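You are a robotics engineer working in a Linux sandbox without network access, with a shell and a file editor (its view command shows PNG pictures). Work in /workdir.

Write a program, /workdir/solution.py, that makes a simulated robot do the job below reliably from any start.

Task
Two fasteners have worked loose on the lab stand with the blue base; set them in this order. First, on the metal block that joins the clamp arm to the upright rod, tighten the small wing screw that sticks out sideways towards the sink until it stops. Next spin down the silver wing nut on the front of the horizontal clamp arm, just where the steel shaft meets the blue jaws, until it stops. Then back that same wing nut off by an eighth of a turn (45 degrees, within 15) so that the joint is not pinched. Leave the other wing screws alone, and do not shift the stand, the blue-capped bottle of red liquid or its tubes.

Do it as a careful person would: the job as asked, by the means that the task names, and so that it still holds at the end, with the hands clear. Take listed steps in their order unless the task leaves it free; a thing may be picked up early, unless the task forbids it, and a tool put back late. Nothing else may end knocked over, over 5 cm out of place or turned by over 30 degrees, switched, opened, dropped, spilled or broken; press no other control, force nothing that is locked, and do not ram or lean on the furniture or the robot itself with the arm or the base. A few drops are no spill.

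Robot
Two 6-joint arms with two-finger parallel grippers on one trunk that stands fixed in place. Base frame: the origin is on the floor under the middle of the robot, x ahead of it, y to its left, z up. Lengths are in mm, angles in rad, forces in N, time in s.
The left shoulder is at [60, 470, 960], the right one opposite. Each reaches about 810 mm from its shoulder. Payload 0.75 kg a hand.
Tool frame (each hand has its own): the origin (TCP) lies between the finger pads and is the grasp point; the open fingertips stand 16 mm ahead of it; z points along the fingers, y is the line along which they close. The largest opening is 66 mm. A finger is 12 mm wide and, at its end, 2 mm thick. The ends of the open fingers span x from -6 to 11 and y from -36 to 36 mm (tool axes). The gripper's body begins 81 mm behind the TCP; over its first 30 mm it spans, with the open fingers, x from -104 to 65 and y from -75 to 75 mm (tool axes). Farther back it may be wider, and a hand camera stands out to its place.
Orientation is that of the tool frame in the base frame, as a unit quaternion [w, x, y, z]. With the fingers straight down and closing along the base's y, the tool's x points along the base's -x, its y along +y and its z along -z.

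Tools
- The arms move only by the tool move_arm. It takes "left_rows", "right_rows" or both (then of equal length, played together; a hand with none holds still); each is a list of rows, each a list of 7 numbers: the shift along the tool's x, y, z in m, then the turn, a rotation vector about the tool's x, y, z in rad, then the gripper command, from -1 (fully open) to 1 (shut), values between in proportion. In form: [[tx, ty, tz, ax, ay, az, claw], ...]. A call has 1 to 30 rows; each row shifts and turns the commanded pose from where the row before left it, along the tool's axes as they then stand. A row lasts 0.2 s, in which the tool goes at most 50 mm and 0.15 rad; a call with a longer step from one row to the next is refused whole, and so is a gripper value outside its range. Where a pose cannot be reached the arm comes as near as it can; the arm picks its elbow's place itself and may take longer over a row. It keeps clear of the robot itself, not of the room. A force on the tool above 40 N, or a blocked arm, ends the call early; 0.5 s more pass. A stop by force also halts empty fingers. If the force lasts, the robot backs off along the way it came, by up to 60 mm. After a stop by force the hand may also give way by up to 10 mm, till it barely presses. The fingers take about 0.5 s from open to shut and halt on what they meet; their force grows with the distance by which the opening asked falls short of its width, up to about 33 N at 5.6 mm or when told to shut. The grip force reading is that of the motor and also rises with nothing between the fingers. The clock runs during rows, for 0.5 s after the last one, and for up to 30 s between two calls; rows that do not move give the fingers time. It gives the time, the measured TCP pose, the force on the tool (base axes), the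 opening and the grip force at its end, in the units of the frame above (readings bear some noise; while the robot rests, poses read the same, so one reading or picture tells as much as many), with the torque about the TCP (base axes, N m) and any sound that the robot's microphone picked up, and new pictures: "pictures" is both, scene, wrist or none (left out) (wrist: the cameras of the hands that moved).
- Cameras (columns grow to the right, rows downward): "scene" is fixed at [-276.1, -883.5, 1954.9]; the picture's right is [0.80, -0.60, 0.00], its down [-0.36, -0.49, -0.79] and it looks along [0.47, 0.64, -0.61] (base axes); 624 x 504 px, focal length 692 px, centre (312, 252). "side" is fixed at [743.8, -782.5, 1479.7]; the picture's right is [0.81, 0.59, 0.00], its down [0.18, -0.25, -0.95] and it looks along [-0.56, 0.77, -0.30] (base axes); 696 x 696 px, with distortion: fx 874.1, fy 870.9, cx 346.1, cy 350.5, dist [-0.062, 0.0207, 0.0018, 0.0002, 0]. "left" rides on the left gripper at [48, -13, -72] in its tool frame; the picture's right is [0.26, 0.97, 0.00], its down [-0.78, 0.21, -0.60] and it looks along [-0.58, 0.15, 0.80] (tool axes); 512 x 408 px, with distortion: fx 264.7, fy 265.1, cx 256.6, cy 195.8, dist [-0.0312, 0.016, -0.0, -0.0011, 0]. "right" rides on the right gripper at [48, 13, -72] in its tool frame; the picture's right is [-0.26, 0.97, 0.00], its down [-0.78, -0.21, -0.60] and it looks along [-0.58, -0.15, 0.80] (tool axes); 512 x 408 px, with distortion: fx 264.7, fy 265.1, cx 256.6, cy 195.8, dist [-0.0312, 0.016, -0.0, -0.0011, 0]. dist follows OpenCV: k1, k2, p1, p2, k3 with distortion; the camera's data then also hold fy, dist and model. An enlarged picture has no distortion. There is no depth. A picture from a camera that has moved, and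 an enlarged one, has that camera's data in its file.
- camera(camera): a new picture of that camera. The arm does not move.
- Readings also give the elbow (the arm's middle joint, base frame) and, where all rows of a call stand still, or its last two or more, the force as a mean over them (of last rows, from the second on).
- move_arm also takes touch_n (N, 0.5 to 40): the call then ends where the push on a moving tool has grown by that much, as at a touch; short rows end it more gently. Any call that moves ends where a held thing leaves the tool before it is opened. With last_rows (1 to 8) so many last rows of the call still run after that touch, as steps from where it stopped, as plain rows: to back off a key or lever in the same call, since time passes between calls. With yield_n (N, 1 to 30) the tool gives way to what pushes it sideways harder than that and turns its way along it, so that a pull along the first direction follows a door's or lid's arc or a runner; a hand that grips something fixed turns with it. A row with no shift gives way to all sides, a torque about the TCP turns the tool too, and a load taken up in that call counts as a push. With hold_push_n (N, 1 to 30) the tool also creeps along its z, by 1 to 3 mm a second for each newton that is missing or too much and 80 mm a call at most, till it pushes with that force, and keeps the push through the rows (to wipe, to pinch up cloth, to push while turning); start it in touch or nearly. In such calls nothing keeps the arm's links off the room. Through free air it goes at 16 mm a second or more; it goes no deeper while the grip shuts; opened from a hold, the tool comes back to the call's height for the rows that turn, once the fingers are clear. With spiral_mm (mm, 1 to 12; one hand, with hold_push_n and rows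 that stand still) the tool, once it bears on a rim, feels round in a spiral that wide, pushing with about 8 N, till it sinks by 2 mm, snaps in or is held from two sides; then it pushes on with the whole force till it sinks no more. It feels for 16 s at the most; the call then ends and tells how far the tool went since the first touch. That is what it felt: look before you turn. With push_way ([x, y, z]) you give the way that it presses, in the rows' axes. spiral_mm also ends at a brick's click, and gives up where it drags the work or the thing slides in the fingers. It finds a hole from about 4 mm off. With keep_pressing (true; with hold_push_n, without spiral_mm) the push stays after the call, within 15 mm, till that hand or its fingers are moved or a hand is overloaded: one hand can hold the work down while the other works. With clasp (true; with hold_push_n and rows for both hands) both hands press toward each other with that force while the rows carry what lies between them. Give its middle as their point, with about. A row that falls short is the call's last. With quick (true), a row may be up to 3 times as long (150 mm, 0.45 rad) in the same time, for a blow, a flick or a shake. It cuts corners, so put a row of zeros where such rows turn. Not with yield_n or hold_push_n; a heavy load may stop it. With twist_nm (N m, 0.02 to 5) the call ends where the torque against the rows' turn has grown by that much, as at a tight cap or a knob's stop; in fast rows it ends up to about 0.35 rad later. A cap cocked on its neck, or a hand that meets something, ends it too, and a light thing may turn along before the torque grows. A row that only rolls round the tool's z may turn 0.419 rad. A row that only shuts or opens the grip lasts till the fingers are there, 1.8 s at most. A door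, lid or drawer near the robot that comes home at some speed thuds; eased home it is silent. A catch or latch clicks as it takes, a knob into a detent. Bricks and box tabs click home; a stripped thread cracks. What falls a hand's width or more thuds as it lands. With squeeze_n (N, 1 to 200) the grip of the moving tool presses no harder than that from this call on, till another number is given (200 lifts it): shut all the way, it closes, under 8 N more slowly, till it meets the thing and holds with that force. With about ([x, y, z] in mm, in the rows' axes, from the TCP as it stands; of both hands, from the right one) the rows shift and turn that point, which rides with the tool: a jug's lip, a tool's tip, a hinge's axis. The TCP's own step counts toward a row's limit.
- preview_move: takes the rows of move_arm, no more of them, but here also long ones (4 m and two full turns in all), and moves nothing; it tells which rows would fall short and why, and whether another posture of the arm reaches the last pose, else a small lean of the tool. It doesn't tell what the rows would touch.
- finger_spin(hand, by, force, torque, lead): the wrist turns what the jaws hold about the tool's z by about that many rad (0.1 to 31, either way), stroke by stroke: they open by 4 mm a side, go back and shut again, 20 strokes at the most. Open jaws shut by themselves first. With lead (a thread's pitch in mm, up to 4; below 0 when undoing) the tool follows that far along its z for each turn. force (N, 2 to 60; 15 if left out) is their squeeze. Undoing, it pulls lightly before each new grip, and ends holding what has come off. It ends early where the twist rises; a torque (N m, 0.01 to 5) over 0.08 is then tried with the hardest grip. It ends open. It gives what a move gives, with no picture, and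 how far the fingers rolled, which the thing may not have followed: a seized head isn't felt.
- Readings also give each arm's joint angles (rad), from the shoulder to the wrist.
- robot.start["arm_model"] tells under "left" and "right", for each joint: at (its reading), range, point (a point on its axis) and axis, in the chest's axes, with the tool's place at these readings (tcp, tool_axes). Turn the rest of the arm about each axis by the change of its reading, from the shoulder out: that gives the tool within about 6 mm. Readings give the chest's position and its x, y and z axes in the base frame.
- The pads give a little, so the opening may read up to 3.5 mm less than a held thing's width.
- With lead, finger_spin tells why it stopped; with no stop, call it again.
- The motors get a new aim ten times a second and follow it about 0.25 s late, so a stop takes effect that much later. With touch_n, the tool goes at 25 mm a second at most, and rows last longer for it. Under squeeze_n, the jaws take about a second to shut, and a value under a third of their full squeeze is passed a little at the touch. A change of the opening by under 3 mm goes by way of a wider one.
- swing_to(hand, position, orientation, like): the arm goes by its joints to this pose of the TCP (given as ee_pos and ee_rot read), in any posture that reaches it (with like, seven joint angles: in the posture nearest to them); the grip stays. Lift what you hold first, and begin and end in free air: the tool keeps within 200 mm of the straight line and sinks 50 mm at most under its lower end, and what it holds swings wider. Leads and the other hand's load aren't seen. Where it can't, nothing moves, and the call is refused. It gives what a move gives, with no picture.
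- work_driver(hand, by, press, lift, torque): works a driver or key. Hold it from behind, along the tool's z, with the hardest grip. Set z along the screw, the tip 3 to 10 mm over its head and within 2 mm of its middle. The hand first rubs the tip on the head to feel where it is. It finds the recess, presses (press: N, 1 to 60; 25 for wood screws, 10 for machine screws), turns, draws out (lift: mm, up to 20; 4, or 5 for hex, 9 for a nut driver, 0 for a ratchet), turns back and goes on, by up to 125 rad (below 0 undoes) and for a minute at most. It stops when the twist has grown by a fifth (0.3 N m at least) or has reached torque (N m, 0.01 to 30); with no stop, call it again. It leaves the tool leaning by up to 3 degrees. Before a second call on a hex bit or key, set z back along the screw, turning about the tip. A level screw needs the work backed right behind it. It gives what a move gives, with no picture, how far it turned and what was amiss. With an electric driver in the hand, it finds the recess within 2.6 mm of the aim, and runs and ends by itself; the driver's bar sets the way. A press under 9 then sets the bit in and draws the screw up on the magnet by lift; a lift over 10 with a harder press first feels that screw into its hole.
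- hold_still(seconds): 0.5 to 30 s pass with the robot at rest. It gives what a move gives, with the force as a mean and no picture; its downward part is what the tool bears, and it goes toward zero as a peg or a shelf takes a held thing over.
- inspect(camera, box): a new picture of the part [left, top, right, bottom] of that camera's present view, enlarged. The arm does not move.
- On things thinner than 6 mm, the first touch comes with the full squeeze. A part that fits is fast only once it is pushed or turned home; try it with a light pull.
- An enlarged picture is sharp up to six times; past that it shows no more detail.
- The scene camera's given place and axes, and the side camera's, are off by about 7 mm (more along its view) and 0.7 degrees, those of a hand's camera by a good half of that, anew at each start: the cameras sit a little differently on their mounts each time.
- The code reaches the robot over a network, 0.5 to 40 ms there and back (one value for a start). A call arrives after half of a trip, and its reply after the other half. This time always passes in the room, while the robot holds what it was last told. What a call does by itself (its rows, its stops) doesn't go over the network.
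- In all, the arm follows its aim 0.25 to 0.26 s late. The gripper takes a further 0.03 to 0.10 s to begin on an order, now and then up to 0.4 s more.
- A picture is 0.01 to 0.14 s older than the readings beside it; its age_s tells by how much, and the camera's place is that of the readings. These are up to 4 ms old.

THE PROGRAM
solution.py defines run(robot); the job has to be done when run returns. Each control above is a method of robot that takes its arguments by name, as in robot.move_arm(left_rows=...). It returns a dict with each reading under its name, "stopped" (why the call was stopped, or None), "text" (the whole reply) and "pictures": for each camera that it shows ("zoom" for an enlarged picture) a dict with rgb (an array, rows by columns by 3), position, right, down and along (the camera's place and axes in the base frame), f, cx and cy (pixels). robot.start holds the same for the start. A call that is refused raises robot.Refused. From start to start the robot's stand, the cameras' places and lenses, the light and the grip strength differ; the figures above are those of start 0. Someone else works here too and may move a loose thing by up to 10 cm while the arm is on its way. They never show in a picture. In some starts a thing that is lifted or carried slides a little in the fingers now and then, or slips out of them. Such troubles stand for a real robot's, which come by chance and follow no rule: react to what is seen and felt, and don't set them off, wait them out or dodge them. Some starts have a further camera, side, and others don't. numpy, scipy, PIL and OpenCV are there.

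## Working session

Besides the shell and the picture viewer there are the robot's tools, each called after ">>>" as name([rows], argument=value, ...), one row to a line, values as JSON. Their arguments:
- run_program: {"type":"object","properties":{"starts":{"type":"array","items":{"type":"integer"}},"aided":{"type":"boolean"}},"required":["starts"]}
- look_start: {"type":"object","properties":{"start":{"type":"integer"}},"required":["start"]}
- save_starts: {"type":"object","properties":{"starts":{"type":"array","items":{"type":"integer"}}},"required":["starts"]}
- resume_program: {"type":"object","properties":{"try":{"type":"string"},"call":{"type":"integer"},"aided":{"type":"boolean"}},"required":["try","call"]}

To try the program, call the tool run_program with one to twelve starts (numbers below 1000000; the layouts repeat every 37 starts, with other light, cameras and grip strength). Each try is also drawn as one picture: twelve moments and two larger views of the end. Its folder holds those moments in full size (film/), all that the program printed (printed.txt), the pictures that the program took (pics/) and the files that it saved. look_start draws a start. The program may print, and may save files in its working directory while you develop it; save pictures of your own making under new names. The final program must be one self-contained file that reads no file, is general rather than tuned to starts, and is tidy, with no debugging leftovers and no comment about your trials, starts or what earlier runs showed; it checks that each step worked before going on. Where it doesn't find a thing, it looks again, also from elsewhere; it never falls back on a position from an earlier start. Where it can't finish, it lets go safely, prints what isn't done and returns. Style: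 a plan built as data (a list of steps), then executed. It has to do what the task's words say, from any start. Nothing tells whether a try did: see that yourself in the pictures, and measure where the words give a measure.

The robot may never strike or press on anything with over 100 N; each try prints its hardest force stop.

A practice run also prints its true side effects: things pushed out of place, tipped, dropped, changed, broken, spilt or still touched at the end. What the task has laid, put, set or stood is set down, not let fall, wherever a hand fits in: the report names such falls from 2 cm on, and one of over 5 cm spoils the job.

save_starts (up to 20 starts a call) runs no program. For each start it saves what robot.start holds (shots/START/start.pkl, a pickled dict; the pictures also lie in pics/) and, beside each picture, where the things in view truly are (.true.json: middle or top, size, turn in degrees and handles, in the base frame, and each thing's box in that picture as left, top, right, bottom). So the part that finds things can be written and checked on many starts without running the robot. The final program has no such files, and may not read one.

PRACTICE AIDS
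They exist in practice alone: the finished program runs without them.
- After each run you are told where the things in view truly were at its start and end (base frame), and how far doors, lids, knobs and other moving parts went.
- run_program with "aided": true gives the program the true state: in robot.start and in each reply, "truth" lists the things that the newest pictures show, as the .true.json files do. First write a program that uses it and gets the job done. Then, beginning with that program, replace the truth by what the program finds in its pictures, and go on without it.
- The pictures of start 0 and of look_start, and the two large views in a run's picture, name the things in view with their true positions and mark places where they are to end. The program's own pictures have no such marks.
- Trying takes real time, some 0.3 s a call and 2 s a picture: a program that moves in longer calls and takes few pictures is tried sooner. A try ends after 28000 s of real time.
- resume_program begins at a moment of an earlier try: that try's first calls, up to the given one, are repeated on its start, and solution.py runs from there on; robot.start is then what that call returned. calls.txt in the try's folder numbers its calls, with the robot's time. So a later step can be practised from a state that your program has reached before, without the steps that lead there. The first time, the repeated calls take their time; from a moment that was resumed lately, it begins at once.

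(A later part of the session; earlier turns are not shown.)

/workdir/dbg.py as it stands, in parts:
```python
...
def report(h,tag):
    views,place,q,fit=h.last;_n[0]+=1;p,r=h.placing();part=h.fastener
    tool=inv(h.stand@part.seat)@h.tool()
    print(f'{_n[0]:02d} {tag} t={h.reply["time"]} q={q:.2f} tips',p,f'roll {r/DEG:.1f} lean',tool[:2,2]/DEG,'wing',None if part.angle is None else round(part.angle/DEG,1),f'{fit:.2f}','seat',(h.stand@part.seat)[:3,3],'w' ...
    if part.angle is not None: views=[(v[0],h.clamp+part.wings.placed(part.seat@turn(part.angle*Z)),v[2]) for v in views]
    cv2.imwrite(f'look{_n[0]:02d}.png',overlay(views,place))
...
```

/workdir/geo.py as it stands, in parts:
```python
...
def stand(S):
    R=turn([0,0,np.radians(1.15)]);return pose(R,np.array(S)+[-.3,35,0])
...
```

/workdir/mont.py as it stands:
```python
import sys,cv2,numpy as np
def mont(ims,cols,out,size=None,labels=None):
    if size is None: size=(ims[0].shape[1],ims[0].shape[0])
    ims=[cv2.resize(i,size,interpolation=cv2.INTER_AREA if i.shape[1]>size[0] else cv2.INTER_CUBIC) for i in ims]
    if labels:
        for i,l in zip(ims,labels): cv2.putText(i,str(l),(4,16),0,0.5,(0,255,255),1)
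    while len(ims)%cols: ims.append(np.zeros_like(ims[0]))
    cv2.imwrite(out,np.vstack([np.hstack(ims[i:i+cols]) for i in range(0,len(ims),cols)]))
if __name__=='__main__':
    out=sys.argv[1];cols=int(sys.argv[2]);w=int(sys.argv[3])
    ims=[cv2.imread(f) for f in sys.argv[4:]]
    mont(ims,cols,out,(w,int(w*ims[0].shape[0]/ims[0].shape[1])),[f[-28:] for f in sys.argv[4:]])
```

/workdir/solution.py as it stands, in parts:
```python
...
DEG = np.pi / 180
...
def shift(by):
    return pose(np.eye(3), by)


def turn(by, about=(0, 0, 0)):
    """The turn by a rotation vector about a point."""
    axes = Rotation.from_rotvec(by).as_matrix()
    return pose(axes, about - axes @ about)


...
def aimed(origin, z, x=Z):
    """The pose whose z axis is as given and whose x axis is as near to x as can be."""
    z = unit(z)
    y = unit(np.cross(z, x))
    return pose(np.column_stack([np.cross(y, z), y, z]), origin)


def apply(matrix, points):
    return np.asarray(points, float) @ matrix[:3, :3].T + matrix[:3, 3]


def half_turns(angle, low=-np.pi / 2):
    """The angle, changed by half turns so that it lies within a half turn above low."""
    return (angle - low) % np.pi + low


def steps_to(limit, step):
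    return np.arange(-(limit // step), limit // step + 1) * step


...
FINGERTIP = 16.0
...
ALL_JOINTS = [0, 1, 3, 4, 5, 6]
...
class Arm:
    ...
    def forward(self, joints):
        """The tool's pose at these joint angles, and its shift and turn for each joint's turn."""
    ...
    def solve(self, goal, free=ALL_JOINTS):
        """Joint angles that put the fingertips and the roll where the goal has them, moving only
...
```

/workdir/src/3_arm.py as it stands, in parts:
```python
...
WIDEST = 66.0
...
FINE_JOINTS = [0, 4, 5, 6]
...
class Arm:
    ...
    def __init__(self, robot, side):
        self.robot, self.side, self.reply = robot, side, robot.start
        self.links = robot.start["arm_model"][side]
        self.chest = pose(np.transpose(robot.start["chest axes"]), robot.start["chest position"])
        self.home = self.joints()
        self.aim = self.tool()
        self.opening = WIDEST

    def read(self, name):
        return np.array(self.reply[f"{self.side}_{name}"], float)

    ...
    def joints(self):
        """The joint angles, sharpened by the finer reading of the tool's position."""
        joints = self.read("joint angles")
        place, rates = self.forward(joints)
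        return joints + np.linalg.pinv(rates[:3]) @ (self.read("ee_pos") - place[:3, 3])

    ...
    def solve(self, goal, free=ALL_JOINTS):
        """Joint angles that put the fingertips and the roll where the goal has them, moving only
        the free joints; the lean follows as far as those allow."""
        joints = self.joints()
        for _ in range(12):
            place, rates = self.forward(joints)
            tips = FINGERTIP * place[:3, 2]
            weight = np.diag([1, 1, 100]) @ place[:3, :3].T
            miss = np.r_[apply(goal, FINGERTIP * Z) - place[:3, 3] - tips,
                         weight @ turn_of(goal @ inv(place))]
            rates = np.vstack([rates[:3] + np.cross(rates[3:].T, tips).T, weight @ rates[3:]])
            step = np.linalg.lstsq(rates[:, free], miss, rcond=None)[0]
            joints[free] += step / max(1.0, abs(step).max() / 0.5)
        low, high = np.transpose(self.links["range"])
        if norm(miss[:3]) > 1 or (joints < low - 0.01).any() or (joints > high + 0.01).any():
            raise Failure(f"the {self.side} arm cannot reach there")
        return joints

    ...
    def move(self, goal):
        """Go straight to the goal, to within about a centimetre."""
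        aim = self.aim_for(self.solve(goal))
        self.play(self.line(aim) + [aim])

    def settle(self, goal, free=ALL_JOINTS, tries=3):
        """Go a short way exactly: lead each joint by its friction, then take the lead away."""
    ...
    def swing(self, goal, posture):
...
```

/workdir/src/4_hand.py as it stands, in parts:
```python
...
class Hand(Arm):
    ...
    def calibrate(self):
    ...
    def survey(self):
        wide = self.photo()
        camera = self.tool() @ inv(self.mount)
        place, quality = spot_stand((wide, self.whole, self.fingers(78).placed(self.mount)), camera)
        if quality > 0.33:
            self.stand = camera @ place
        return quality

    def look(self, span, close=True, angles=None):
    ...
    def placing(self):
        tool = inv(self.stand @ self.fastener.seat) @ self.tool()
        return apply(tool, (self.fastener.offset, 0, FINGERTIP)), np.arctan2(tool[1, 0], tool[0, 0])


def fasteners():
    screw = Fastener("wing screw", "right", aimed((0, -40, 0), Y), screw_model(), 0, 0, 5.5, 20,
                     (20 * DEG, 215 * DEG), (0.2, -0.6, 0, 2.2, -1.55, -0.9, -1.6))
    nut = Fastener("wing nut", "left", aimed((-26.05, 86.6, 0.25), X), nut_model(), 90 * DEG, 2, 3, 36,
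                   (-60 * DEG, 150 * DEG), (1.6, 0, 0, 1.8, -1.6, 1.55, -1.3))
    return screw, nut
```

>>> run_program(starts=[5], aided=true)

```text
start 5: the program ran to its end; ended at 263 s after 251 calls; force stops 0; side effects: none; picture: runs/009_start5/film.png
truly, at the start (base frame, mm): boss head wing screw middle [449.0, -9.0, 1075.0], turned to 50.0 degrees (shut 0.0, open 180.0); clamp shaft wing nut middle [424.0, 110.0, 1076.0], turned to 100.0 degrees (shut 0.0, open 180.0); green crocodile clip middle [482.0, 297.0, 1131.0], turned -89.0 degrees; pump track shoe middle [434.0, 305.0, 995.0], slid to -0.0 (shut 0.0, open 6.0); flow cell middle [445.0, 253.0, 1086.0], turned -89.0 degrees; tube connector middle [396.0, 371.0, 907.0], turned -53.0 degrees; pump rotor middle [437.0, 306.0, 962.0], turned to -0.0 degrees (shut 0.0, open 360.0); pump speed knob middle [489.0, 283.0, 1041.0], turned to 124.1 degrees (shut 0.0, open 270.0); yellow crocodile clip middle [438.0, 220.0, 1140.0], turned -89.0 degrees; green test lead middle [583.0, 486.0, 1064.0]; sponge middle [450.0, -600.0, 916.0]; peristaltic pump middle [514.0, 330.0, 982.0], turned -73.0 degrees; feed tube middle [369.0, 231.0, 947.0]; tube connector middle [402.0, 172.0, 1069.0], turned 161.0 degrees; return line middle [490.0, 199.0, 1154.0]; clamp jaw middle [456.0, 183.0, 1077.0], turned to 0.0 degrees (shut 0.0, open 8.0)
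truly, at the end (base frame, mm): boss head wing screw middle [450.0, -9.0, 1075.0], turned to 50.0 degrees (shut 0.0, open 180.0); clamp shaft wing nut middle [425.0, 110.0, 1076.0], turned to 100.7 degrees (shut 0.0, open 180.0); tube connector middle [402.0, 172.0, 1069.0], turned 161.0 degrees; stand clamp middle [435.0, 80.0, 1075.0], slid to -56.5 (shut 0.0, open 250.0); suction tube middle [431.0, 134.0, 1128.0]; clamp wing screw middle [471.0, 151.0, 1078.0], turned to 0.2 degrees (shut 0.0, open 360.0); port cap middle [476.0, 100.0, 1057.0], turned -89.0 degrees; clamp jaw middle [456.0, 183.0, 1077.0], turned to 0.0 degrees (shut 0.0, open 8.0); reservoir bottle middle [476.0, 100.0, 1034.0], turned -89.0 degrees; yellow crocodile clip middle [438.0, 220.0, 1140.0], turned -89.0 degrees; retort stand middle [446.0, 138.0, 1151.0], turned -89.0 degrees; flow cell middle [446.0, 253.0, 1086.0], turned -89.0 degrees; magnetic stirrer middle [479.0, 113.0, 941.0], turned -105.0 degrees; feed tube middle [369.0, 231.0, 947.0]; return line middle [491.0, 199.0, 1154.0]; stirrer speed dial middle [487.0, 158.0, 948.0], turned to 0.0 degrees (shut 0.0, open 270.0)
truly, parts that move: boss head wing screw turns from 0 (shut) to 180 (open) degrees: 50 at the start, 50 to 50 on the way, 50 at the end; clamp shaft wing nut turns from 0 (shut) to 180 (open) degrees: 100 at the start, 100 to 100.7 on the way, 100.7 at the end; pump track shoe slides from 0 (shut) to 6 (open) mm: -0 at the start, -0 to -0 on the way, -0 at the end; pump rotor turns from 0 (shut) to 360 (open) degrees: -0 at the start, -0 to -0 on the way, -0 at the end; pump speed knob turns from 0 (shut) to 270 (open) degrees: 124.1 at the start, 124.1 to 124.1 on the way, 124.1 at the end; clamp jaw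 turns from 0 (shut) to 8 (open) degrees: 0 at the start, 0 to 0 on the way, 0 at the end; stand clamp slides from 0 (shut) to 250 (open) mm: -56.5 at the start, -56.6 to -56.5 on the way, -56.5 at the end; clamp wing screw turns from 0 (shut) to 360 (open) degrees: 0.2 at the start, 0.2 to 0.2 on the way, 0.2 at the end
.25  1.55] wing 104.6 0.00 seat [ 439.1   144.42 1064.86] w 0.0 Mz -0.03
(0, -11) [-5.7 -1.1  1.5] 04 probe t=56.6 q=0.52 tips [-1.31 -7.7   0.79] roll 0.2 lean [-0.41  2.32] wing 104.6 0.00 seat [ 438.66  143.87 1063.9 ] w 0.0 Mz 0.04
(0, -5) [-7.1 -0.6  1.4] 05 probe t=71.9 q=0.51 tips [-1.67 -2.77  2.11] roll 0.1 lean [-0.03  1.69] wing 104.6 0.00 seat [ 438.43  143.95 1063.59] w 0.0 Mz -0.05
(0, 0) [-8.5 -2.4  1.9] 06 probe t=87.2 q=0.51 tips [-0.59  0.4   0.72] roll 0.3 lean [0.11 0.9 ] wing 104.6 0.00 seat [ 438.94  143.62 1062.77] w 0.0 Mz -0.06
(0, 5) [-13.8   3.5   1.8] 07 probe t=99.5 q=0.50 tips [-0.94  5.7   0.55] roll -0.1 lean [-1.16  1.26] wing 104.6 0.00 seat [ 437.75  143.24 1062.54] w 0.0 Mz -0.01
(0, 11) [-8.2  0.2  2.4] 08 probe t=114.6 q=0.51 tips [-0.95 11.6   0.22] roll 0.2 lean [0.23 0.9 ] wing 104.6 0.00 seat [ 437.48  143.5  1062.26] w 0.0 Mz 0.02
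(0, 18) [-8.1 -2.4  2.8] 09 probe t=129.9 q=0.50 tips [-0.85 19.17 -0.47] roll 0.4 lean [0.5  1.34] wing 104.6 0.00 seat [ 437.65  143.51 1061.75] w 0.0 Mz -0.07
(0, 28) [-12.3   2.7   2.9] 10 probe t=145.2 q=0.49 tips [-1.76 28.32 -0.9 ] roll 0.1 lean [1.06 1.24] wing 104.6 0.00 seat [ 437.35  143.37 1061.32] w 0.0 Mz 0.01
(4, 20) [-6.4 -2.1  3.5] 11 probe t=163.7 q=0.72 tips [ 3.22 22.06 -0.71] roll 89.8 lean [1.04 0.45] wing 104.6 0.00 seat [ 439.15  144.07 1062.34] w 0.0 Mz 0.04
(7, 20) [-3.7 -2.7  2.5] 12 probe t=179.8 q=0.73 tips [ 6.75 21.79  1.24] roll 90.4 lean [1.08 1.15] wing 104.6 0.00 seat [ 439.03  143.73 1062.71] w 0.0 Mz -0.01
(9.5, 20) [-3.2 -3.3  1.5] 13 probe t=195.2 q=0.73 tips [ 7.68 20.17  2.59] roll 89.9 lean [1.15 1.  ] wing 104.6 0.00 seat [ 438.64  143.56 1062.68] w 0.0 Mz -0.05
(7.5, 0) [-0.6 -0.6  0.9] 14 probe t=209.6 q=0.61 tips [5.92 2.38 1.35] roll 90.2 lean [-0.64  2.81] wing 104.6 0.00 seat [ 438.95  144.12 1063.3 ] w 0.0 Mz 0.01
(10, 0) [ 0.7 -6.9  1.9] 15 probe t=224.2 q=0.59 tips [8.31 0.59 3.84] roll 90.4 lean [-0.39  1.64] wing 104.6 0.00 seat [ 438.88  143.86 1063.26] w 0.0 Mz -0.02
(5, -20) [-0.7 -4.3  3.7] 16 probe t=240.2 q=0.52 tips [  4.21 -20.36   3.78] roll 90.6 lean [1.08 1.25] wing 104.6 0.00 seat [ 440.65  144.67 1065.37] w 0.0 Mz -0.02
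(8, -20) [-0.9 -1.4  2.3] 17 probe t=255.8 q=0.53 tips [  6.38 -20.66   4.19] roll 90.2 lean [1.   1.88] wing 104.6 0.00 seat [ 440.7   144.62 1065.27] w 0.0 Mz -0.02
18 near t=263.3 q=0.51 tips [  2.35   1.25 -45.34] roll -0.5 lean [2.08 0.18] wing 103.8 0.54 seat [ 438.01  147.74 1059.83] w 66.0 Mz 0.02
```

```bash
cd /workdir && cat runs/009_start5/printed.txt | cut -c1-200 | head -6;  python3 mont.py v/m.png 1 1024 runs/009_start5/look02.png runs/009_start5/look11.png runs/009_start5/look14.png
```

```text
cal 0.7856519946501487 [ 45.73 -10.63 -73.59]
[ 1.68  0.03  0.    1.74 -1.54  1.68 -1.38] survey 0.475338305412768
01 near t=15.8 q=0.51 tips [ -7.29  -9.07 -45.44] roll 1.0 lean [-0.21  0.11] wing 104.6 0.46 seat [ 438.07  148.28 1060.46] w 66.0 Mz -0.05
(0, -28) [-3.6  2.8  0.6] 02 probe t=27.3 q=0.42 tips [ -2.57 -29.04   4.85] roll 0.6 lean [-0.85  1.36] wing 104.6 0.00 seat [ 439.65  144.31 1065.36] w 0.0 Mz -0.05
(0, -18) [-2.  -1.9  2.3] 03 probe t=42.9 q=0.49 tips [ -1.92 -18.42   4.5 ] roll 0.8 lean [-0.25  1.55] wing 104.6 0.00 seat [ 439.1   144.42 1064.86] w 0.0 Mz -0.03
(0, -11) [-5.7 -1.1  1.5] 04 probe t=56.6 q=0.52 tips [-1.31 -7.7   0.79] roll 0.2 lean [-0.41  2.32] wing 104.6 0.00 seat [ 438.66  143.87 1063.9 ] w 0.0 Mz 0.04
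```

View /workdir/v/m.png

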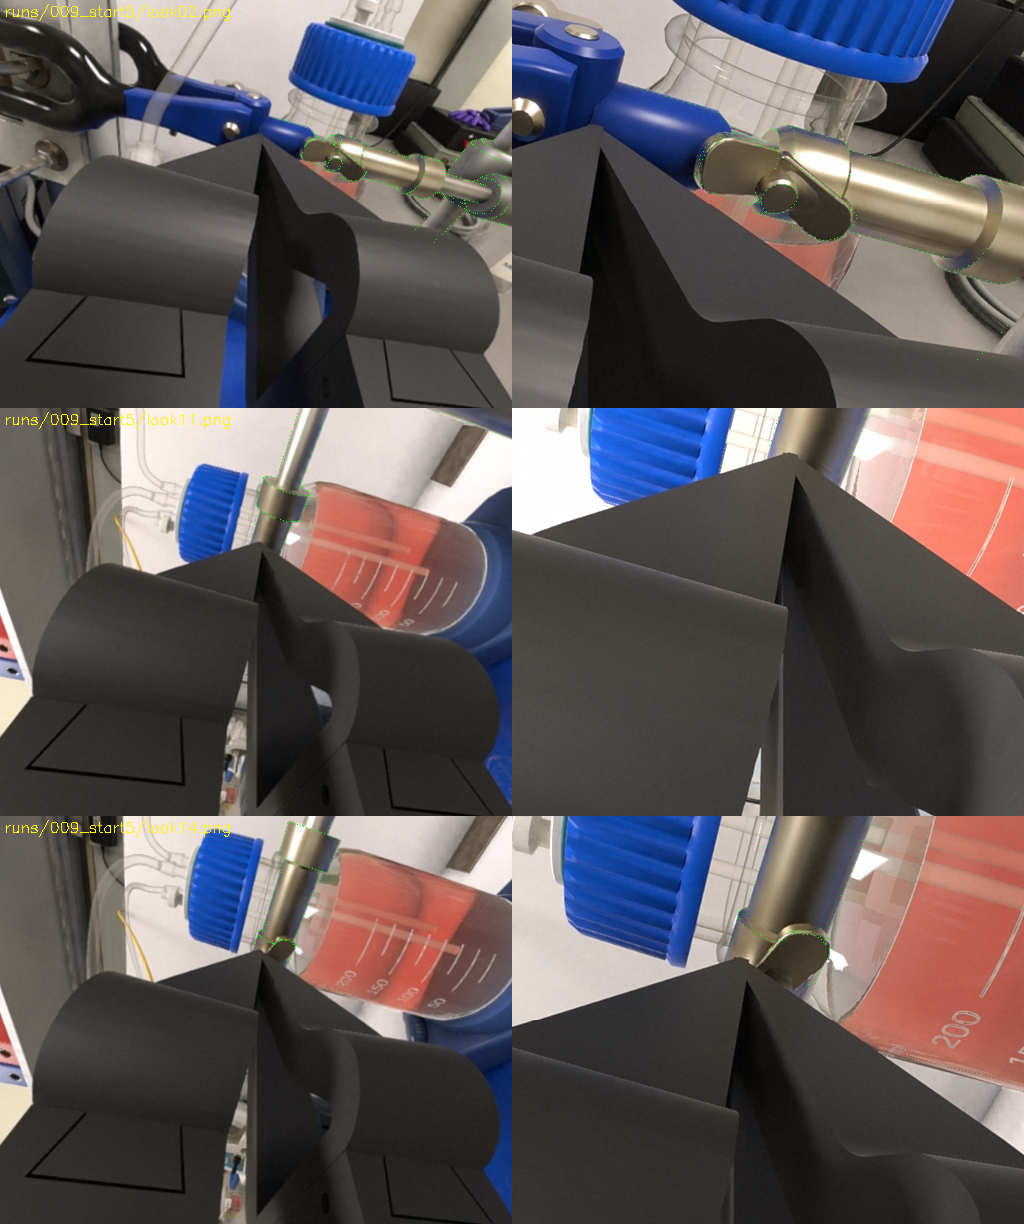

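```bash
cd /workdir && python3 - <<'E'
p='src/3_arm.py';s=open(p).read()
s=s.replace("        self.opening = WIDEST\n\n    def read","        self.opening = WIDEST\n        self.tip = FINGERTIP * Z\n\n    def read")
s=s.replace("tips = FINGERTIP * place[:3, 2]","tips = place[:3, :3] @ self.tip").replace("apply(goal, FINGERTIP * Z)","apply(goal, self.tip)")
open(p,'w').write(s)
p='src/4_hand.py';s=open(p).read()
s=s.replace("apply(tool, (self.fastener.offset, 0, FINGERTIP))","apply(tool, self.tip)")
open(p,'w').write(s)
E
cat > exp5.py <<'E'
def run(robot):
    part=fasteners()[1];sv=aimed((220,110,1200),X);part.offset=0
    h=Hand(robot,part);print('cal',h.calibrate(),inv(h.mount)[:3,3])
    h.swing(sv,part.posture);print(h.joints(),'survey',h.survey())
    h.move(h.at(-120,0,-20));h.look(25,False)
    h.move(h.at(-45,0));h.look(15,True,np.arange(0,180,4)*DEG);report(h,'near')
    h.opening=44;h.tip=np.array([3.35,-22.75,16])
    def at(p,roll): return h.stand@part.seat@shift(p)@turn(roll*Z)@shift(-h.tip)
    def beside(psi,way,roll,depth,gap=0):
        c,s=np.cos(roll-psi),np.sin(roll-psi)
        return apply(turn(psi*Z),(9.8-5*c*np.tanh(way*s*3),-way*(4.25+gap+5*abs(s)+.8*abs(c)),depth))
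    near=lambda: part.angle+steps_to(35*DEG,4*DEG)
    def truth():
        r=robot.camera(camera='left')
        return [(t['now'],t['centre']) for t in r['truth'] if 'wing nut' in t['name']]
    for way,depth,low,n in ((1,3.5,-150*DEG,8),(-1,5.5,150*DEG,3)):
        roll=-way*40*DEG;psi=half_turns(part.angle,low)
        h.move(at(beside(psi,way,roll,-30,2),roll));h.look(10);report(h,'rolled')
        h.settle(at(beside(psi,way,roll,-12,2),roll));h.look(6);report(h,'standoff')
        for d in (-3,depth):
            p=beside(psi,way,roll,d,2);h.settle(at(p,roll),FINE_JOINTS);h.look(4,True,near());print(p,end=' ');report(h,'fine')
        for k in range(n):
            psi=psi+half_turns(part.angle-psi)
            p=beside(psi+way*(18 if way>0 else 15)*DEG,way,roll,depth);h.settle(at(p,roll),FINE_JOINTS,1)
            h.look(4,True,near());print(p,h.read('ft_force'),truth(),end=' ');report(h,'push')
        psi=psi+half_turns(part.angle-psi)
        h.settle(at(beside(psi,way,roll,depth,2.5),roll),FINE_JOINTS,1);h.look(4,True,near());report(h,'off')
        h.settle(at(beside(psi,way,roll,-10,2.5),roll),FINE_JOINTS,1);h.look(4,True,near());report(h,'out')
        h.move(at(beside(psi,way,roll,-30,2.5),roll))
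    h.tip=16*Z;h.opening=66
    h.move(h.at(-45,0));h.look(15,True,np.arange(0,180,4)*DEG);report(h,'near')
E
cat src/[1-4]*.py dbg.py exp5.py > solution.py
```

```text
(no output)
```

>>> run_program(starts=[5], aided=true)

```text
start 5: the program ran to its end; ended at 91 s after 108 calls; force stops 0; side effects: none; picture: runs/010_start5/film.png
truly, at the start (base frame, mm): boss head wing screw middle [449.0, -9.0, 1075.0], turned to 50.0 degrees (shut 0.0, open 180.0); clamp shaft wing nut middle [424.0, 110.0, 1076.0], turned to 100.0 degrees (shut 0.0, open 180.0); green crocodile clip middle [482.0, 297.0, 1131.0], turned -89.0 degrees; pump track shoe middle [434.0, 305.0, 995.0], slid to -0.0 (shut 0.0, open 6.0); flow cell middle [445.0, 253.0, 1086.0], turned -89.0 degrees; tube connector middle [396.0, 371.0, 907.0], turned -53.0 degrees; pump rotor middle [437.0, 306.0, 962.0], turned to -0.0 degrees (shut 0.0, open 360.0); pump speed knob middle [489.0, 283.0, 1041.0], turned to 124.1 degrees (shut 0.0, open 270.0); yellow crocodile clip middle [438.0, 220.0, 1140.0], turned -89.0 degrees; green test lead middle [583.0, 486.0, 1064.0]; sponge middle [450.0, -600.0, 916.0]; peristaltic pump middle [514.0, 330.0, 982.0], turned -73.0 degrees; feed tube middle [369.0, 231.0, 947.0]; tube connector middle [402.0, 172.0, 1069.0], turned 161.0 degrees; return line middle [490.0, 199.0, 1154.0]; clamp jaw middle [456.0, 183.0, 1077.0], turned to 0.0 degrees (shut 0.0, open 8.0)
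truly, at the end (base frame, mm): boss head wing screw middle [449.0, -9.0, 1075.0], turned to 50.0 degrees (shut 0.0, open 180.0); clamp shaft wing nut middle [424.0, 109.0, 1076.0], turned to 41.6 degrees (shut 0.0, open 180.0); stand clamp middle [435.0, 80.0, 1075.0], slid to -56.5 (shut 0.0, open 250.0); tube connector middle [402.0, 172.0, 1069.0], turned 161.0 degrees; suction tube middle [430.0, 134.0, 1128.0]; clamp wing screw middle [471.0, 151.0, 1078.0], turned to 0.2 degrees (shut 0.0, open 360.0); port cap middle [476.0, 100.0, 1057.0], turned -89.0 degrees; clamp jaw middle [456.0, 183.0, 1077.0], turned to 0.0 degrees (shut 0.0, open 8.0); reservoir bottle middle [476.0, 100.0, 1034.0], turned -89.0 degrees; yellow crocodile clip middle [438.0, 220.0, 1140.0], turned -89.0 degrees; retort stand middle [446.0, 138.0, 1151.0], turned -89.0 degrees; magnetic stirrer middle [479.0, 113.0, 941.0], turned -105.0 degrees; flow cell middle [446.0, 253.0, 1086.0], turned -89.0 degrees; feed tube middle [369.0, 231.0, 947.0]; stirrer speed dial middle [487.0, 158.0, 948.0], turned to 0.0 degrees (shut 0.0, open 270.0); return line middle [490.0, 199.0, 1154.0]
truly, parts that move: boss head wing screw turns from 0 (shut) to 180 (open) degrees: 50 at the start, 50 to 50 on the way, 50 at the end; clamp shaft wing nut turns from 0 (shut) to 180 (open) degrees: 100 at the start, 32 to 100 on the way, 41.6 at the end; pump track shoe slides from 0 (shut) to 6 (open) mm: -0 at the start, -0 to -0 on the way, -0 at the end; pump rotor turns from 0 (shut) to 360 (open) degrees: -0 at the start, -0 to -0 on the way, -0 at the end; pump speed knob turns from 0 (shut) to 270 (open) degrees: 124.1 at the start, 124.1 to 124.1 on the way, 124.1 at the end; clamp jaw turns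 from 0 (shut) to 8 (open) degrees: 0 at the start, 0 to 0 on the way, 0 at the end; stand clamp slides from 0 (shut) to 250 (open) mm: -56.5 at the start, -56.5 to -56.5 on the way, -56.5 at the end; clamp wing screw turns from 0 (shut) to 360 (open) degrees: 0.2 at the start, 0.2 to 0.2 on the way, 0.2 at the end
 q=0.42 tips [  9.61 -12.54   4.19] roll -39.8 lean [5.87 0.5 ] wing 153.3 0.41 seat [ 436.27  142.24 1063.24] w 44.5 Mz -0.07
[12.42 -9.51  3.5 ] [-0.8  2.1 -0.6] [(43.0, [424.0, 109.0, 1076.0])] 12 push t=50.2 q=0.44 tips [ 11.13 -11.21   4.56] roll -39.4 lean [6.31 0.96] wing 165.1 0.44 seat [ 435.96  142.24 1063.17] w 44.5 Mz 0.00
[13.76 -7.52  3.5 ] [0.  4.8 2.8] [(32.1, [424.0, 109.0, 1076.0])] 13 push t=52.6 q=0.43 tips [ 12.4  -10.08   3.99] roll -39.9 lean [6.74 1.14] wing 176.3 0.45 seat [ 436.83  142.26 1063.  ] w 44.5 Mz 0.06
14 off t=54.8 q=0.49 tips [ 12.64 -11.06   3.15] roll -39.7 lean [6.72 0.72] wing 176.2 0.44 seat [ 436.25  142.27 1062.98] w 43.9 Mz -0.01
15 out t=57.6 q=0.47 tips [ 12.76 -10.66  -9.96] roll -40.5 lean [ 6.85 -0.4 ] wing 175.7 0.51 seat [ 436.14  143.35 1061.76] w 43.9 Mz -0.01
16 rolled t=62.7 q=0.52 tips [-11.25  -4.74 -32.24] roll 38.5 lean [-0.25 -0.41] wing 175.7 0.00 seat [ 438.03  148.29 1061.73] w 43.9 Mz -0.09
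17 standoff t=68.5 q=0.50 tips [-17.32 -10.6  -12.61] roll 40.0 lean [-0.92  0.07] wing 175.7 0.00 seat [ 438.9   147.56 1063.38] w 43.9 Mz -0.01
[-14.01  -9.29  -3.  ] 18 fine t=70.8 q=0.49 tips [-14.66  -9.75  -3.1 ] roll 40.7 lean [-0.06  1.2 ] wing 172.2 0.45 seat [ 439.2   146.96 1064.2 ] w 43.9 Mz -0.05
[-14.01  -9.29   5.5 ] 19 fine t=75.8 q=0.48 tips [-15.48  -9.84   5.05] roll 40.1 lean [0.17 2.14] wing 172.4 0.41 seat [ 439.55  145.98 1065.01] w 43.9 Mz 0.00
[-14.63  -3.71   5.5 ] [ 2.  -4.7  1.6] [(39.0, [424.0, 109.0, 1076.0])] 20 push t=78.3 q=0.44 tips [-14.5   -4.96   6.95] roll 40.1 lean [0.81 3.64] wing 163.8 0.40 seat [ 439.78  146.05 1065.35] w 44.5 Mz -0.07
[-14.54  -2.     5.5 ] [-1.2  2.2  0.8] [(41.0, [424.0, 109.0, 1076.0])] 21 push t=80.4 q=0.49 tips [-14.75  -4.48   7.14] roll 40.1 lean [0.69 3.73] wing 163.6 0.41 seat [ 439.55  146.1  1065.29] w 44.5 Mz -0.07
[-14.53  -1.96   5.5 ] [-1.2  5.7  1.1] [(41.6, [424.0, 109.0, 1076.0])] 22 push t=82.5 q=0.48 tips [-14.79  -4.34   7.26] roll 40.1 lean [0.62 3.75] wing 163.6 0.43 seat [ 439.49  146.12 1065.33] w 44.5 Mz -0.04
23 off t=84.7 q=0.48 tips [-16.05  -7.79   6.38] roll 39.9 lean [0.4  2.92] wing 163.5 0.41 seat [ 439.56  145.93 1065.05] w 43.9 Mz -0.01
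24 out t=87.4 q=0.50 tips [-14.27  -6.83  -8.85] roll 39.3 lean [1.09 1.93] wing 161.7 0.43 seat [ 438.87  147.1  1063.88] w 43.9 Mz -0.01
25 near t=91.1 q=0.48 tips [ -7.05   2.8  -41.61] roll 0.9 lean [ 0.51 -0.12] wing 165.2 0.40 seat [ 437.53  147.45 1059.84] w 66.0 Mz 0.05
```

```bash
cd /workdir && cat runs/010_start5/printed.txt | cut -c1-230 | head -13;  python3 mont.py v/m.png 1 1024 runs/010_start5/look05.png runs/010_start5/look13.png runs/010_start5/look22.png
```

```text
cal 0.7856583868903725 [ 45.73 -10.62 -73.59]
[ 1.68  0.03  0.    1.74 -1.54  1.69 -1.37] survey 0.46354564290208783
01 near t=15.8 q=0.50 tips [ -6.64 -10.05 -46.  ] roll 1.2 lean [-0.06 -0.03] wing 104.9 0.48 seat [ 438.32  147.96 1060.14] w 66.0 Mz -0.10
02 rolled t=18.8 q=0.50 tips [ -7.59 -14.9  -28.41] roll -39.6 lean [-0.26 -0.07] wing 104.9 0.00 seat [ 436.04  144.89 1060.17] w 43.9 Mz 0.03
03 standoff t=24.4 q=0.48 tips [-10.93  -9.83 -11.64] roll -39.3 lean [-0.35 -0.37] wing 104.9 0.00 seat [ 435.75  143.48 1061.16] w 43.9 Mz 0.02
[-7.92 -8.28 -3.  ] 04 fine t=29.4 q=0.49 tips [-10.34  -8.7   -3.57] roll -39.9 lean [0.01 0.63] wing 105.4 0.50 seat [ 436.04  142.96 1062.04] w 43.9 Mz 0.00
[-7.92 -8.28  3.5 ] 05 fine t=34.5 q=0.49 tips [-8.25 -9.07  3.54] roll -39.2 lean [0.48 1.17] wing 105.0 0.48 seat [ 436.44  142.48 1062.58] w 43.9 Mz 0.08
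[-1.94 -8.92  3.5 ] [-2.6  1.9  1. ] [(92.4, [424.0, 110.0, 1076.0])] 06 push t=36.8 q=0.45 tips [ -3.02 -10.65   4.07] roll -40.2 lean [2.27 0.86] wing 112.5 0.40 seat [ 436.28  142.33 1062.89] w 44.5 Mz -0.03
[ 0.45 -9.55  3.5 ] [-2.4  6.2  0.9] [(85.7, [424.0, 110.0, 1076.0])] 07 push t=38.9 q=0.45 tips [ -0.98 -11.17   3.89] roll -40.0 lean [2.95 0.68] wing 119.0 0.36 seat [ 436.15  142.24 1062.96] w 44.2 Mz -0.06
[  2.97 -10.04   3.5 ] [ 0.4 -0.6  1.7] [(80.3, [424.0, 110.0, 1076.0])] 08 push t=40.9 q=0.43 tips [  0.56 -11.15   3.34] roll -39.7 lean [3.14 0.66] wing 124.0 0.38 seat [ 436.77  142.24 1062.98] w 44.5 Mz -0.07
[  4.93 -10.48   3.5 ] [-1.5 -0.1  1.7] [(71.6, [424.0, 110.0, 1076.0])] 09 push t=43.1 q=0.42 tips [  3.17 -11.53   3.28] roll -39.9 lean [4.02 0.56] wing 133.6 0.35 seat [ 436.62  142.5  1062.96] w 44.5 Mz -0.12
[  8.06 -11.23   3.5 ] [ 0.4 -0.8  1.2] [(61.8, [424.0, 110.0, 1076.0])] 10 push t=45.6 q=0.42 tips [  5.9  -11.59   3.17] roll -40.0 lean [4.76 0.61] wing 143.5 0.36 seat [ 436.44  142.39 1062.77] w 44.5 Mz -0.09
[ 10.65 -10.77   3.5 ] [-1.  -2.4  1.8] [(53.6, [424.0, 110.0, 1076.0])] 11 push t=47.8 q=0.42 tips [  9.61 -12.54   4.19] roll -39.8 lean [5.87 0.5 ] wing 153.3 0.41 seat [ 436.27  142.24 1063.24] w 44.5 Mz -0.07
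```

View /workdir/v/m.png

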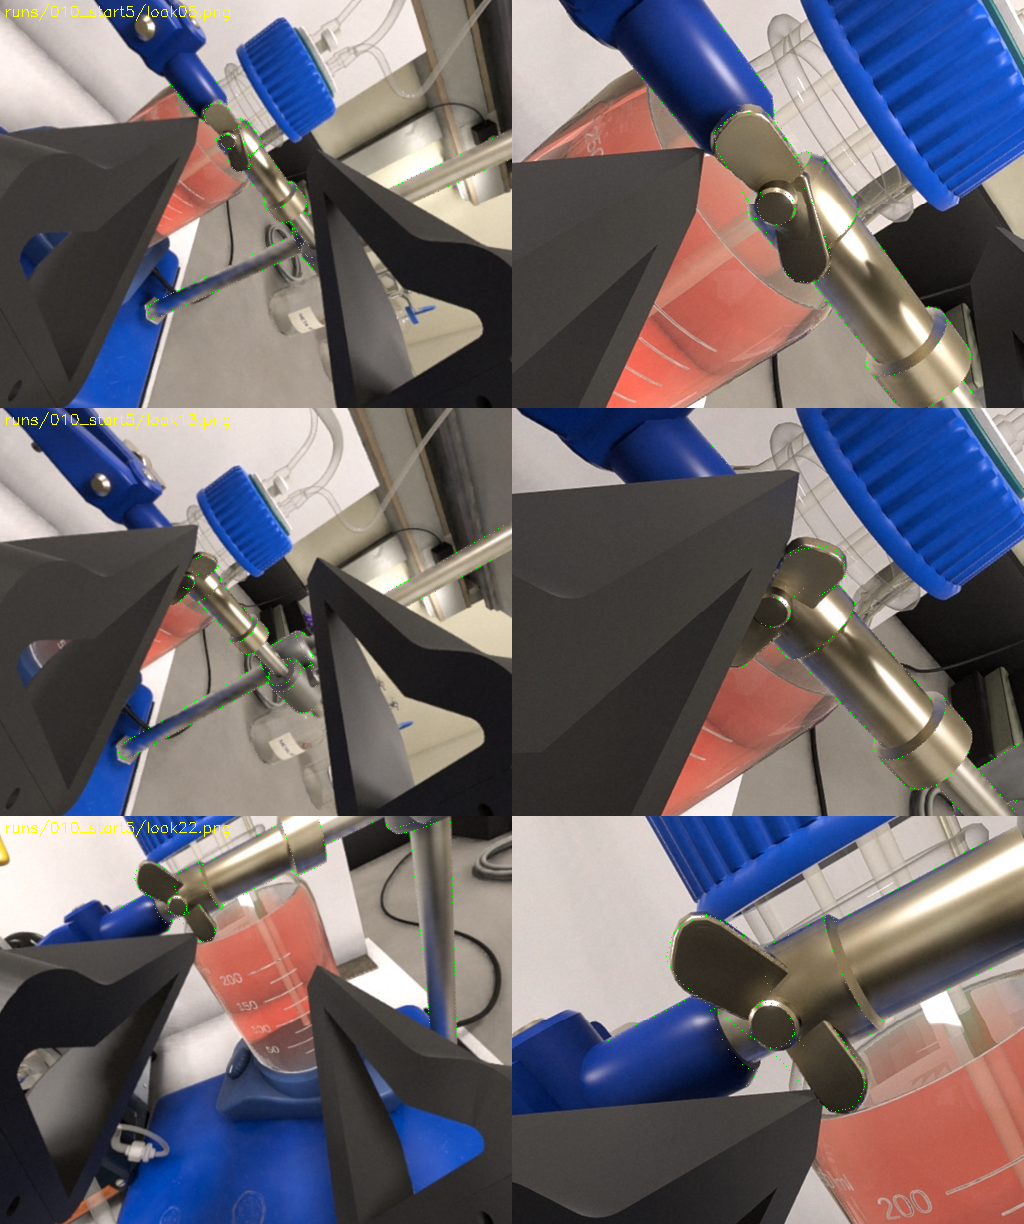

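```bash
cd /workdir && cat > exp6.py <<'E'
def run(robot):
    part=fasteners()[1];sv=aimed((220,110,1200),X);part.offset=0
    h=Hand(robot,part);print('cal',h.calibrate(),inv(h.mount)[:3,3])
    h.swing(sv,part.posture);print(h.joints(),'survey',h.survey())
    h.move(h.at(-120,0,-20));h.look(25,False)
    h.move(h.at(-45,0));h.look(15,True,np.arange(0,180,4)*DEG);report(h,'near')
    h.opening=50;h.tip=np.array([3.35,-25.75,16])
    def at(p,roll): return h.stand@part.seat@shift(p)@turn(roll*Z)@shift(-h.tip)
    def beside(psi,way,roll,depth,gap=0):
        c,s=np.cos(roll-psi),np.sin(roll-psi)
        return apply(turn(psi*Z),(9.8-5*c*np.tanh(way*s*3),-way*(4.25+gap+5*abs(s)+.8*abs(c)),depth))
    near=lambda: part.angle+steps_to(35*DEG,4*DEG)
    def truth():
        r=robot.camera(camera='left')
        return [(t.get('now'),t['centre']) for t in r['truth'] if 'wing nut' in t['name'] or t['name']=='retort stand']
    def force():
        T,J=h.forward(h.joints());J=J.copy();J[:3]/=1000
        tau=J.T@np.r_[h.read('ft_force'),h.read('moment')]
        Jt=J[:3]+np.cross(J[3:].T,T[:3,:3]@h.tip/1000).T
        F=np.linalg.solve(Jt[:,[0,4,5]].T,tau[[0,4,5]])
        tip=h.tip;e=h.solve(h.aim)-h.joints()
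        return 'F',(h.stand@part.seat)[:3,:3].T@F,'tau',tau[ALL_JOINTS],'err',(e[ALL_JOINTS]*1000).round()
    way,depth,low=1,3.5,-150*DEG
    roll=-way*40*DEG;psi=half_turns(part.angle,low)
    h.move(at((6,-9,-30),roll));h.look(10)
    h.settle(at((6,-9,-10),roll));h.look(6);report(h,'standoff')
    for d in (-3,depth):
        p=beside(psi,way,roll,d,2);h.settle(at(p,roll),FINE_JOINTS);h.look(4,True,near());print(p,*force(),end=' ');report(h,'fine')
    for lead in [5]*8+[7,9,11,13,15,18]:
        psi=psi+half_turns(part.angle-psi)
        p=beside(psi+way*14*DEG,way,roll,depth,2.5-lead) if lead==5 else beside(psi,way,roll,depth,-lead)
        h.settle(at(p,roll),FINE_JOINTS,1)
        h.look(4,True,near());print(lead,p,*force(),truth());report(h,'push')
    psi=psi+half_turns(part.angle-psi)
    h.settle(at(beside(psi,way,roll,depth,2.5),roll),FINE_JOINTS,1);h.look(4,True,near());report(h,'off')
    h.settle(at(beside(psi,way,roll,-10,2.5),roll),FINE_JOINTS,1);h.look(4,True,near());report(h,'out')
E
cat src/[1-4]*.py dbg.py exp6.py > solution.py
```

```text
(no output)
```

>>> run_program(starts=[5], aided=true)

```text
start 5: the program ran to its end; ended at 70 s after 93 calls; force stops 0; side effects: none; picture: runs/011_start5/film.png
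truly, at the start (base frame, mm): boss head wing screw middle [449.0, -9.0, 1075.0], turned to 50.0 degrees (shut 0.0, open 180.0); clamp shaft wing nut middle [424.0, 110.0, 1076.0], turned to 100.0 degrees (shut 0.0, open 180.0); green crocodile clip middle [482.0, 297.0, 1131.0], turned -89.0 degrees; pump track shoe middle [434.0, 305.0, 995.0], slid to -0.0 (shut 0.0, open 6.0); flow cell middle [445.0, 253.0, 1086.0], turned -89.0 degrees; tube connector middle [396.0, 371.0, 907.0], turned -53.0 degrees; pump rotor middle [437.0, 306.0, 962.0], turned to -0.0 degrees (shut 0.0, open 360.0); pump speed knob middle [489.0, 283.0, 1041.0], turned to 124.1 degrees (shut 0.0, open 270.0); yellow crocodile clip middle [438.0, 220.0, 1140.0], turned -89.0 degrees; green test lead middle [583.0, 486.0, 1064.0]; sponge middle [450.0, -600.0, 916.0]; peristaltic pump middle [514.0, 330.0, 982.0], turned -73.0 degrees; feed tube middle [369.0, 231.0, 947.0]; tube connector middle [402.0, 172.0, 1069.0], turned 161.0 degrees; return line middle [490.0, 199.0, 1154.0]; clamp jaw middle [456.0, 183.0, 1077.0], turned to 0.0 degrees (shut 0.0, open 8.0)
truly, at the end (base frame, mm): boss head wing screw middle [453.0, -21.0, 1075.0], turned to 50.0 degrees (shut 0.0, open 180.0); clamp shaft wing nut middle [426.0, 97.0, 1076.0], turned to -0.0 degrees (shut 0.0, open 180.0); stand clamp middle [437.0, 68.0, 1076.0], slid to -56.3 (shut 0.0, open 250.0); suction tube middle [433.0, 123.0, 1128.0]; port cap middle [478.0, 89.0, 1057.0], turned -89.0 degrees; tube connector middle [407.0, 164.0, 1068.0], turned 160.0 degrees; clamp wing screw middle [472.0, 140.0, 1078.0], turned to 0.2 degrees (shut 0.0, open 360.0); clamp jaw middle [457.0, 172.0, 1077.0], turned to 0.0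 degrees (shut 0.0, open 8.0); reservoir bottle middle [478.0, 89.0, 1034.0], turned -89.0 degrees; yellow crocodile clip middle [439.0, 208.0, 1140.0], turned -88.0 degrees; return line middle [491.0, 187.0, 1154.0]; flow cell middle [446.0, 241.0, 1087.0], turned -88.0 degrees; magnetic stirrer middle [481.0, 101.0, 941.0], turned -104.0 degrees; retort stand middle [448.0, 126.0, 1151.0], turned -88.0 degrees; stirrer speed dial middle [488.0, 146.0, 948.0], turned to 0.0 degrees (shut 0.0, open 270.0); feed tube middle [374.0, 228.0, 947.0]
truly, parts that move: boss head wing screw turns from 0 (shut) to 180 (open) degrees: 50 at the start, 50 to 50 on the way, 50 at the end; clamp shaft wing nut turns from 0 (shut) to 180 (open) degrees: 100 at the start, -0 to 100 on the way, -0 at the end; pump track shoe slides from 0 (shut) to 6 (open) mm: -0 at the start, -0 to -0 on the way, -0 at the end; pump rotor turns from 0 (shut) to 360 (open) degrees: -0 at the start, -0 to -0 on the way, -0 at the end; pump speed knob turns from 0 (shut) to 270 (open) degrees: 124.1 at the start, 124.1 to 124.1 on the way, 124.1 at the end; clamp jaw turns from 0 (shut) to 8 (open) degrees: 0 at the start, 0 to 0 on the way, 0 at the end; stand clamp slides from 0 (shut) to 250 (open) mm: -56.5 at the start, -62.2 to -56.3 on the way, -56.3 at the end; clamp wing screw turns from 0 (shut) to 360 (open) degrees: 0.2 at the start, 0.2 to 0.2 on the way, 0.2 at the end
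  -3.92] tau [-1.76 -1.78  0.87  0.35  2.11 -0.26] err [  9. -10.  -8. -11. -14.  13.] [(-0.0, [424.0, 109.0, 1076.0]), (None, [446.0, 138.0, 1151.0])]
12 push t=51.1 q=0.45 tips [13.13 -5.    5.83] roll -39.4 lean [3.15 2.62] wing 210.6 0.38 seat [ 435.94  140.6  1062.05] w 51.0 Mz 0.26
7 [10.99  3.9   3.5 ] F [ 3.74 -6.31 -5.13] tau [-0.38 -1.78  0.17 -0.02  1.63 -0.31] err [ 11.  -9.  -7. -13. -18.  16.] [(-0.0, [424.0, 109.0, 1076.0]), (None, [446.0, 138.0, 1151.0])]
13 push t=53.1 q=0.44 tips [12.33 -4.82  7.7 ] roll -39.4 lean [2.96 2.84] wing 211.2 0.38 seat [ 435.57  140.18 1062.41] w 51.3 Mz 0.31
9 [9.88 5.7  3.5 ] F [ 3.48 -5.73 -1.07] tau [-1.67 -1.93  0.25 -0.06  1.45 -0.39] err [ 15. -10.  -8. -10. -20.  16.] [(-0.0, [424.0, 109.0, 1075.0]), (None, [446.0, 138.0, 1151.0])]
14 push t=55.4 q=0.44 tips [11.95 -4.48  8.81] roll -39.5 lean [2.93 3.19] wing 211.7 0.35 seat [ 435.72  140.06 1062.37] w 51.7 Mz 0.39
11 [8.74 7.46 3.5 ] F [ 2.98 -7.35 -3.15] tau [-1.42 -1.82  0.83  0.2   1.71 -0.38] err [ 15.  -9.  -8. -11. -22.  21.] [(-0.0, [425.0, 108.0, 1075.0]), (None, [446.0, 136.0, 1152.0])]
15 push t=57.7 q=0.46 tips [12.12 -4.39  8.76] roll -39.3 lean [2.57 3.58] wing 210.7 0.36 seat [ 435.95  138.97 1061.52] w 51.7 Mz 0.38
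13 [7.91 9.08 3.5 ] F [ 4.25 -3.88 -3.56] tau [-0.13 -1.9  -0.5  -0.38  1.19 -0.41] err [ 15.  -7.  -8. -13. -24.  20.] [(-0.0, [425.0, 106.0, 1073.0]), (None, [447.0, 134.0, 1153.0])]
16 push t=60.0 q=0.49 tips [12.1  -4.36  8.83] roll -39.4 lean [1.95 4.33] wing 211.5 0.36 seat [ 436.24  137.07 1060.27] w 51.7 Mz 0.41
15 [ 6.7  10.85  3.5 ] F [ 5.12 -5.02 -2.14] tau [-1.06 -2.8  -0.98 -0.45  1.48 -0.37] err [ 17.  -7.  -7. -11. -23.  19.] [(-0.0, [425.0, 103.0, 1072.0]), (None, [447.0, 130.0, 1154.0])]
17 push t=62.2 q=0.48 tips [11.88 -4.36  9.38] roll -39.5 lean [1.16 5.6 ] wing 213.0 0.38 seat [ 437.26  133.73 1059.1 ] w 51.7 Mz 0.37
18 [ 4.67 13.46  3.5 ] F [ 5.91 -8.83 -1.31] tau [-2.68 -3.06 -0.22 -0.25  2.27 -0.37] err [ 18.  -5.  -8.  -3. -20.  18.] [(-0.0, [426.0, 96.0, 1072.0]), (None, [448.0, 124.0, 1154.0])]
18 push t=64.7 q=0.47 tips [10.42 -4.39 10.44] roll -38.4 lean [0.17 8.  ] wing 213.2 0.44 seat [ 438.49  127.07 1059.37] w 51.0 Mz 0.37
19 off t=67.5 q=0.46 tips [13.58 -4.83  5.53] roll -38.7 lean [1.99 6.96] wing 213.0 0.39 seat [ 438.4   128.75 1062.64] w 50.3 Mz 0.11
20 out t=70.1 q=0.50 tips [16.08 -3.12 -9.21] roll -40.5 lean [3.12 6.13] wing 211.9 0.46 seat [ 437.67  130.13 1061.33] w 50.0 Mz -0.02
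```

```bash
cd /workdir && cat runs/011_start5/printed.txt | sed -e 's/seat \[[^]]*\]//; s/  */ /g' | cut -c1-260 | head -22
```

```text
cal 0.7860345849284446 [ 45.73 -10.63 -73.59]
[ 1.68 0.03 0. 1.74 -1.54 1.68 -1.37] survey 0.45680938314342917
01 near t=15.1 q=0.49 tips [ -7.31 -9.33 -46.02] roll 1.3 lean [-0.22 -0.01] wing 105.2 0.47 w 66.0 Mz -0.06
02 standoff t=23.4 q=0.49 tips [ 3.26 -9.51 -9.38] roll -39.2 lean [0.08 0.17] wing 105.2 0.00 w 50.0 Mz 0.09
[-7.86 -8.3 -3. ] F [ 2.71 -2.29 -1.36] tau [-0.34 -0.81 -0.15 -0.25 0.72 -0.08] err [ -0. -11. -7. 1. 1. -3.] 03 fine t=28.6 q=0.51 tips [-7.91 -8.23 -2.91] roll -39.7 lean [-3.04 0.94] wing 105.3 0.48 w 50.0 Mz 0.08
[-7.86 -8.3 3.5 ] F [1.51 1.62 0.76] tau [ 0.2 -0.25 -0.61 -0.45 -0.16 -0.06] err [ 3. -10. -7. -4. 6. 0.] 04 fine t=33.5 q=0.49 tips [-8.95 -9.05 4.29] roll -39.6 lean [-3.29 1.37] wing 105.0 0.47 w 50.0 Mz 0.06
5 [-0.79 -7.42 3.5 ] F [ 0.22 -3.11 -2.49] tau [-0.12 -0.68 0.61 0.31 0.63 0.01] err [ 1. -10. -9. -14. -1. -4.] [(86.5, [424.0, 110.0, 1076.0]), (None, [446.0, 138.0, 1151.0])]
05 push t=35.9 q=0.42 tips [-3.2 -9.02 3.78] roll -40.5 lean [-1.22 1.37] wing 116.7 0.37 w 51.0 Mz -0.01
5 [ 2.39 -7.93 3.5 ] F [ 0.9 -5.09 -3.75] tau [-0.35 -0.62 0.74 0.4 1.09 0.03] err [ 0. -10. -7. -13. -1. 2.] [(72.4, [424.0, 110.0, 1076.0]), (None, [446.0, 138.0, 1151.0])]
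06 push t=38.2 q=0.41 tips [ 0.83 -9.92 3.26] roll -40.1 lean [-0.34 1.13] wing 131.5 0.36 w 50.3 Mz -0.03
5 [ 7.5 -8.83 3.5 ] F [ 1.05 -4.92 -2.8 ] tau [-0.65 -0.74 0.47 0.33 1.07 0.04] err [ 0. -10. -7. -13. -1. 0.] [(57.4, [424.0, 110.0, 1076.0]), (None, [446.0, 138.0, 1151.0])]
07 push t=40.5 q=0.42 tips [ 5.71 -10.42 3.84] roll -39.8 lean [1.11 1.06] wing 148.0 0.38 w 50.3 Mz -0.04
5 [11.53 -8.34 3.5 ] F [-0.65 -2.86 -3.43] tau [ 0.33 -0.04 0.77 0.45 0.51 0.06] err [ 2. -11. -8. -16. 2. -1.] [(44.2, [424.0, 110.0, 1076.0]), (None, [446.0, 138.0, 1151.0])]
08 push t=42.7 q=0.42 tips [ 8.97 -10.04 4.43] roll -40.2 lean [2.08 1.18] wing 162.6 0.45 w 50.7 Mz -0.06
5 [13.25 -6.17 3.5 ] F [-1.07 -3.19 -1.54] tau [-0.46 -1.02 0.52 0.53 0.5 0.03] err [ 3. -10. -7. -19. 2. 1.] [(32.8, [424.0, 109.0, 1076.0]), (None, [446.0, 138.0, 1151.0])]
09 push t=44.7 q=0.41 tips [11.01 -9.54 3.87] roll -39.8 lean [2.43 1.25] wing 174.7 0.44 w 50.7 Mz -0.03
5 [13.79 -3.99 3.5 ] F [ 1.31 -2.14 -2.51] tau [ 0.16 -1.31 -0.28 -0.01 0.57 -0.04] err [ 3. -10. -7. -11. -2. 4.] [(8.4, [424.0, 109.0, 1076.0]), (None, [446.0, 138.0, 1151.0])]
10 push t=46.9 q=0.45 tips [12.4 -5.99 5.32] roll -39.4 lean [3.29 2.31] wing 203.3 0.44 w 50.7 Mz 0.04
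5 [12.79 1.19 3.5 ] F [ 0.69 -8.87 -3.1 ] tau [-1.83 -1.2 1.57 0.78 1.76 -0.18] err [ 6. -10. -7. -15. -10. 12.] [(-0.0, [424.0, 109.0, 1076.0]), (None, [446.0, 138.0, 1151.0])]
11 push t=49.1 q=0.47 tips [12.79 -4.67 5.3 ] roll -39.5 lean [3.5 2.58] wing 210.9 0.41 w 51.0 Mz 0.18
5 [12.06 2.41 3.5 ] F [ 3.26 -9.2 -3.92] tau [-1.76 -1.78 0.87 0.35 2.11 -0.26] err [ 9. -10. -8. -11. -14. 13.] [(-0.0, [424.0, 109.0, 1076.0]), (None, [446.0, 138.0, 1151.0])]
12 push t=51.1 q=0.45 tips [13.13 -5. 5.83] roll -39.4 lean [3.15 2.62] wing 210.6 0.38 w 51.0 Mz 0.26
```

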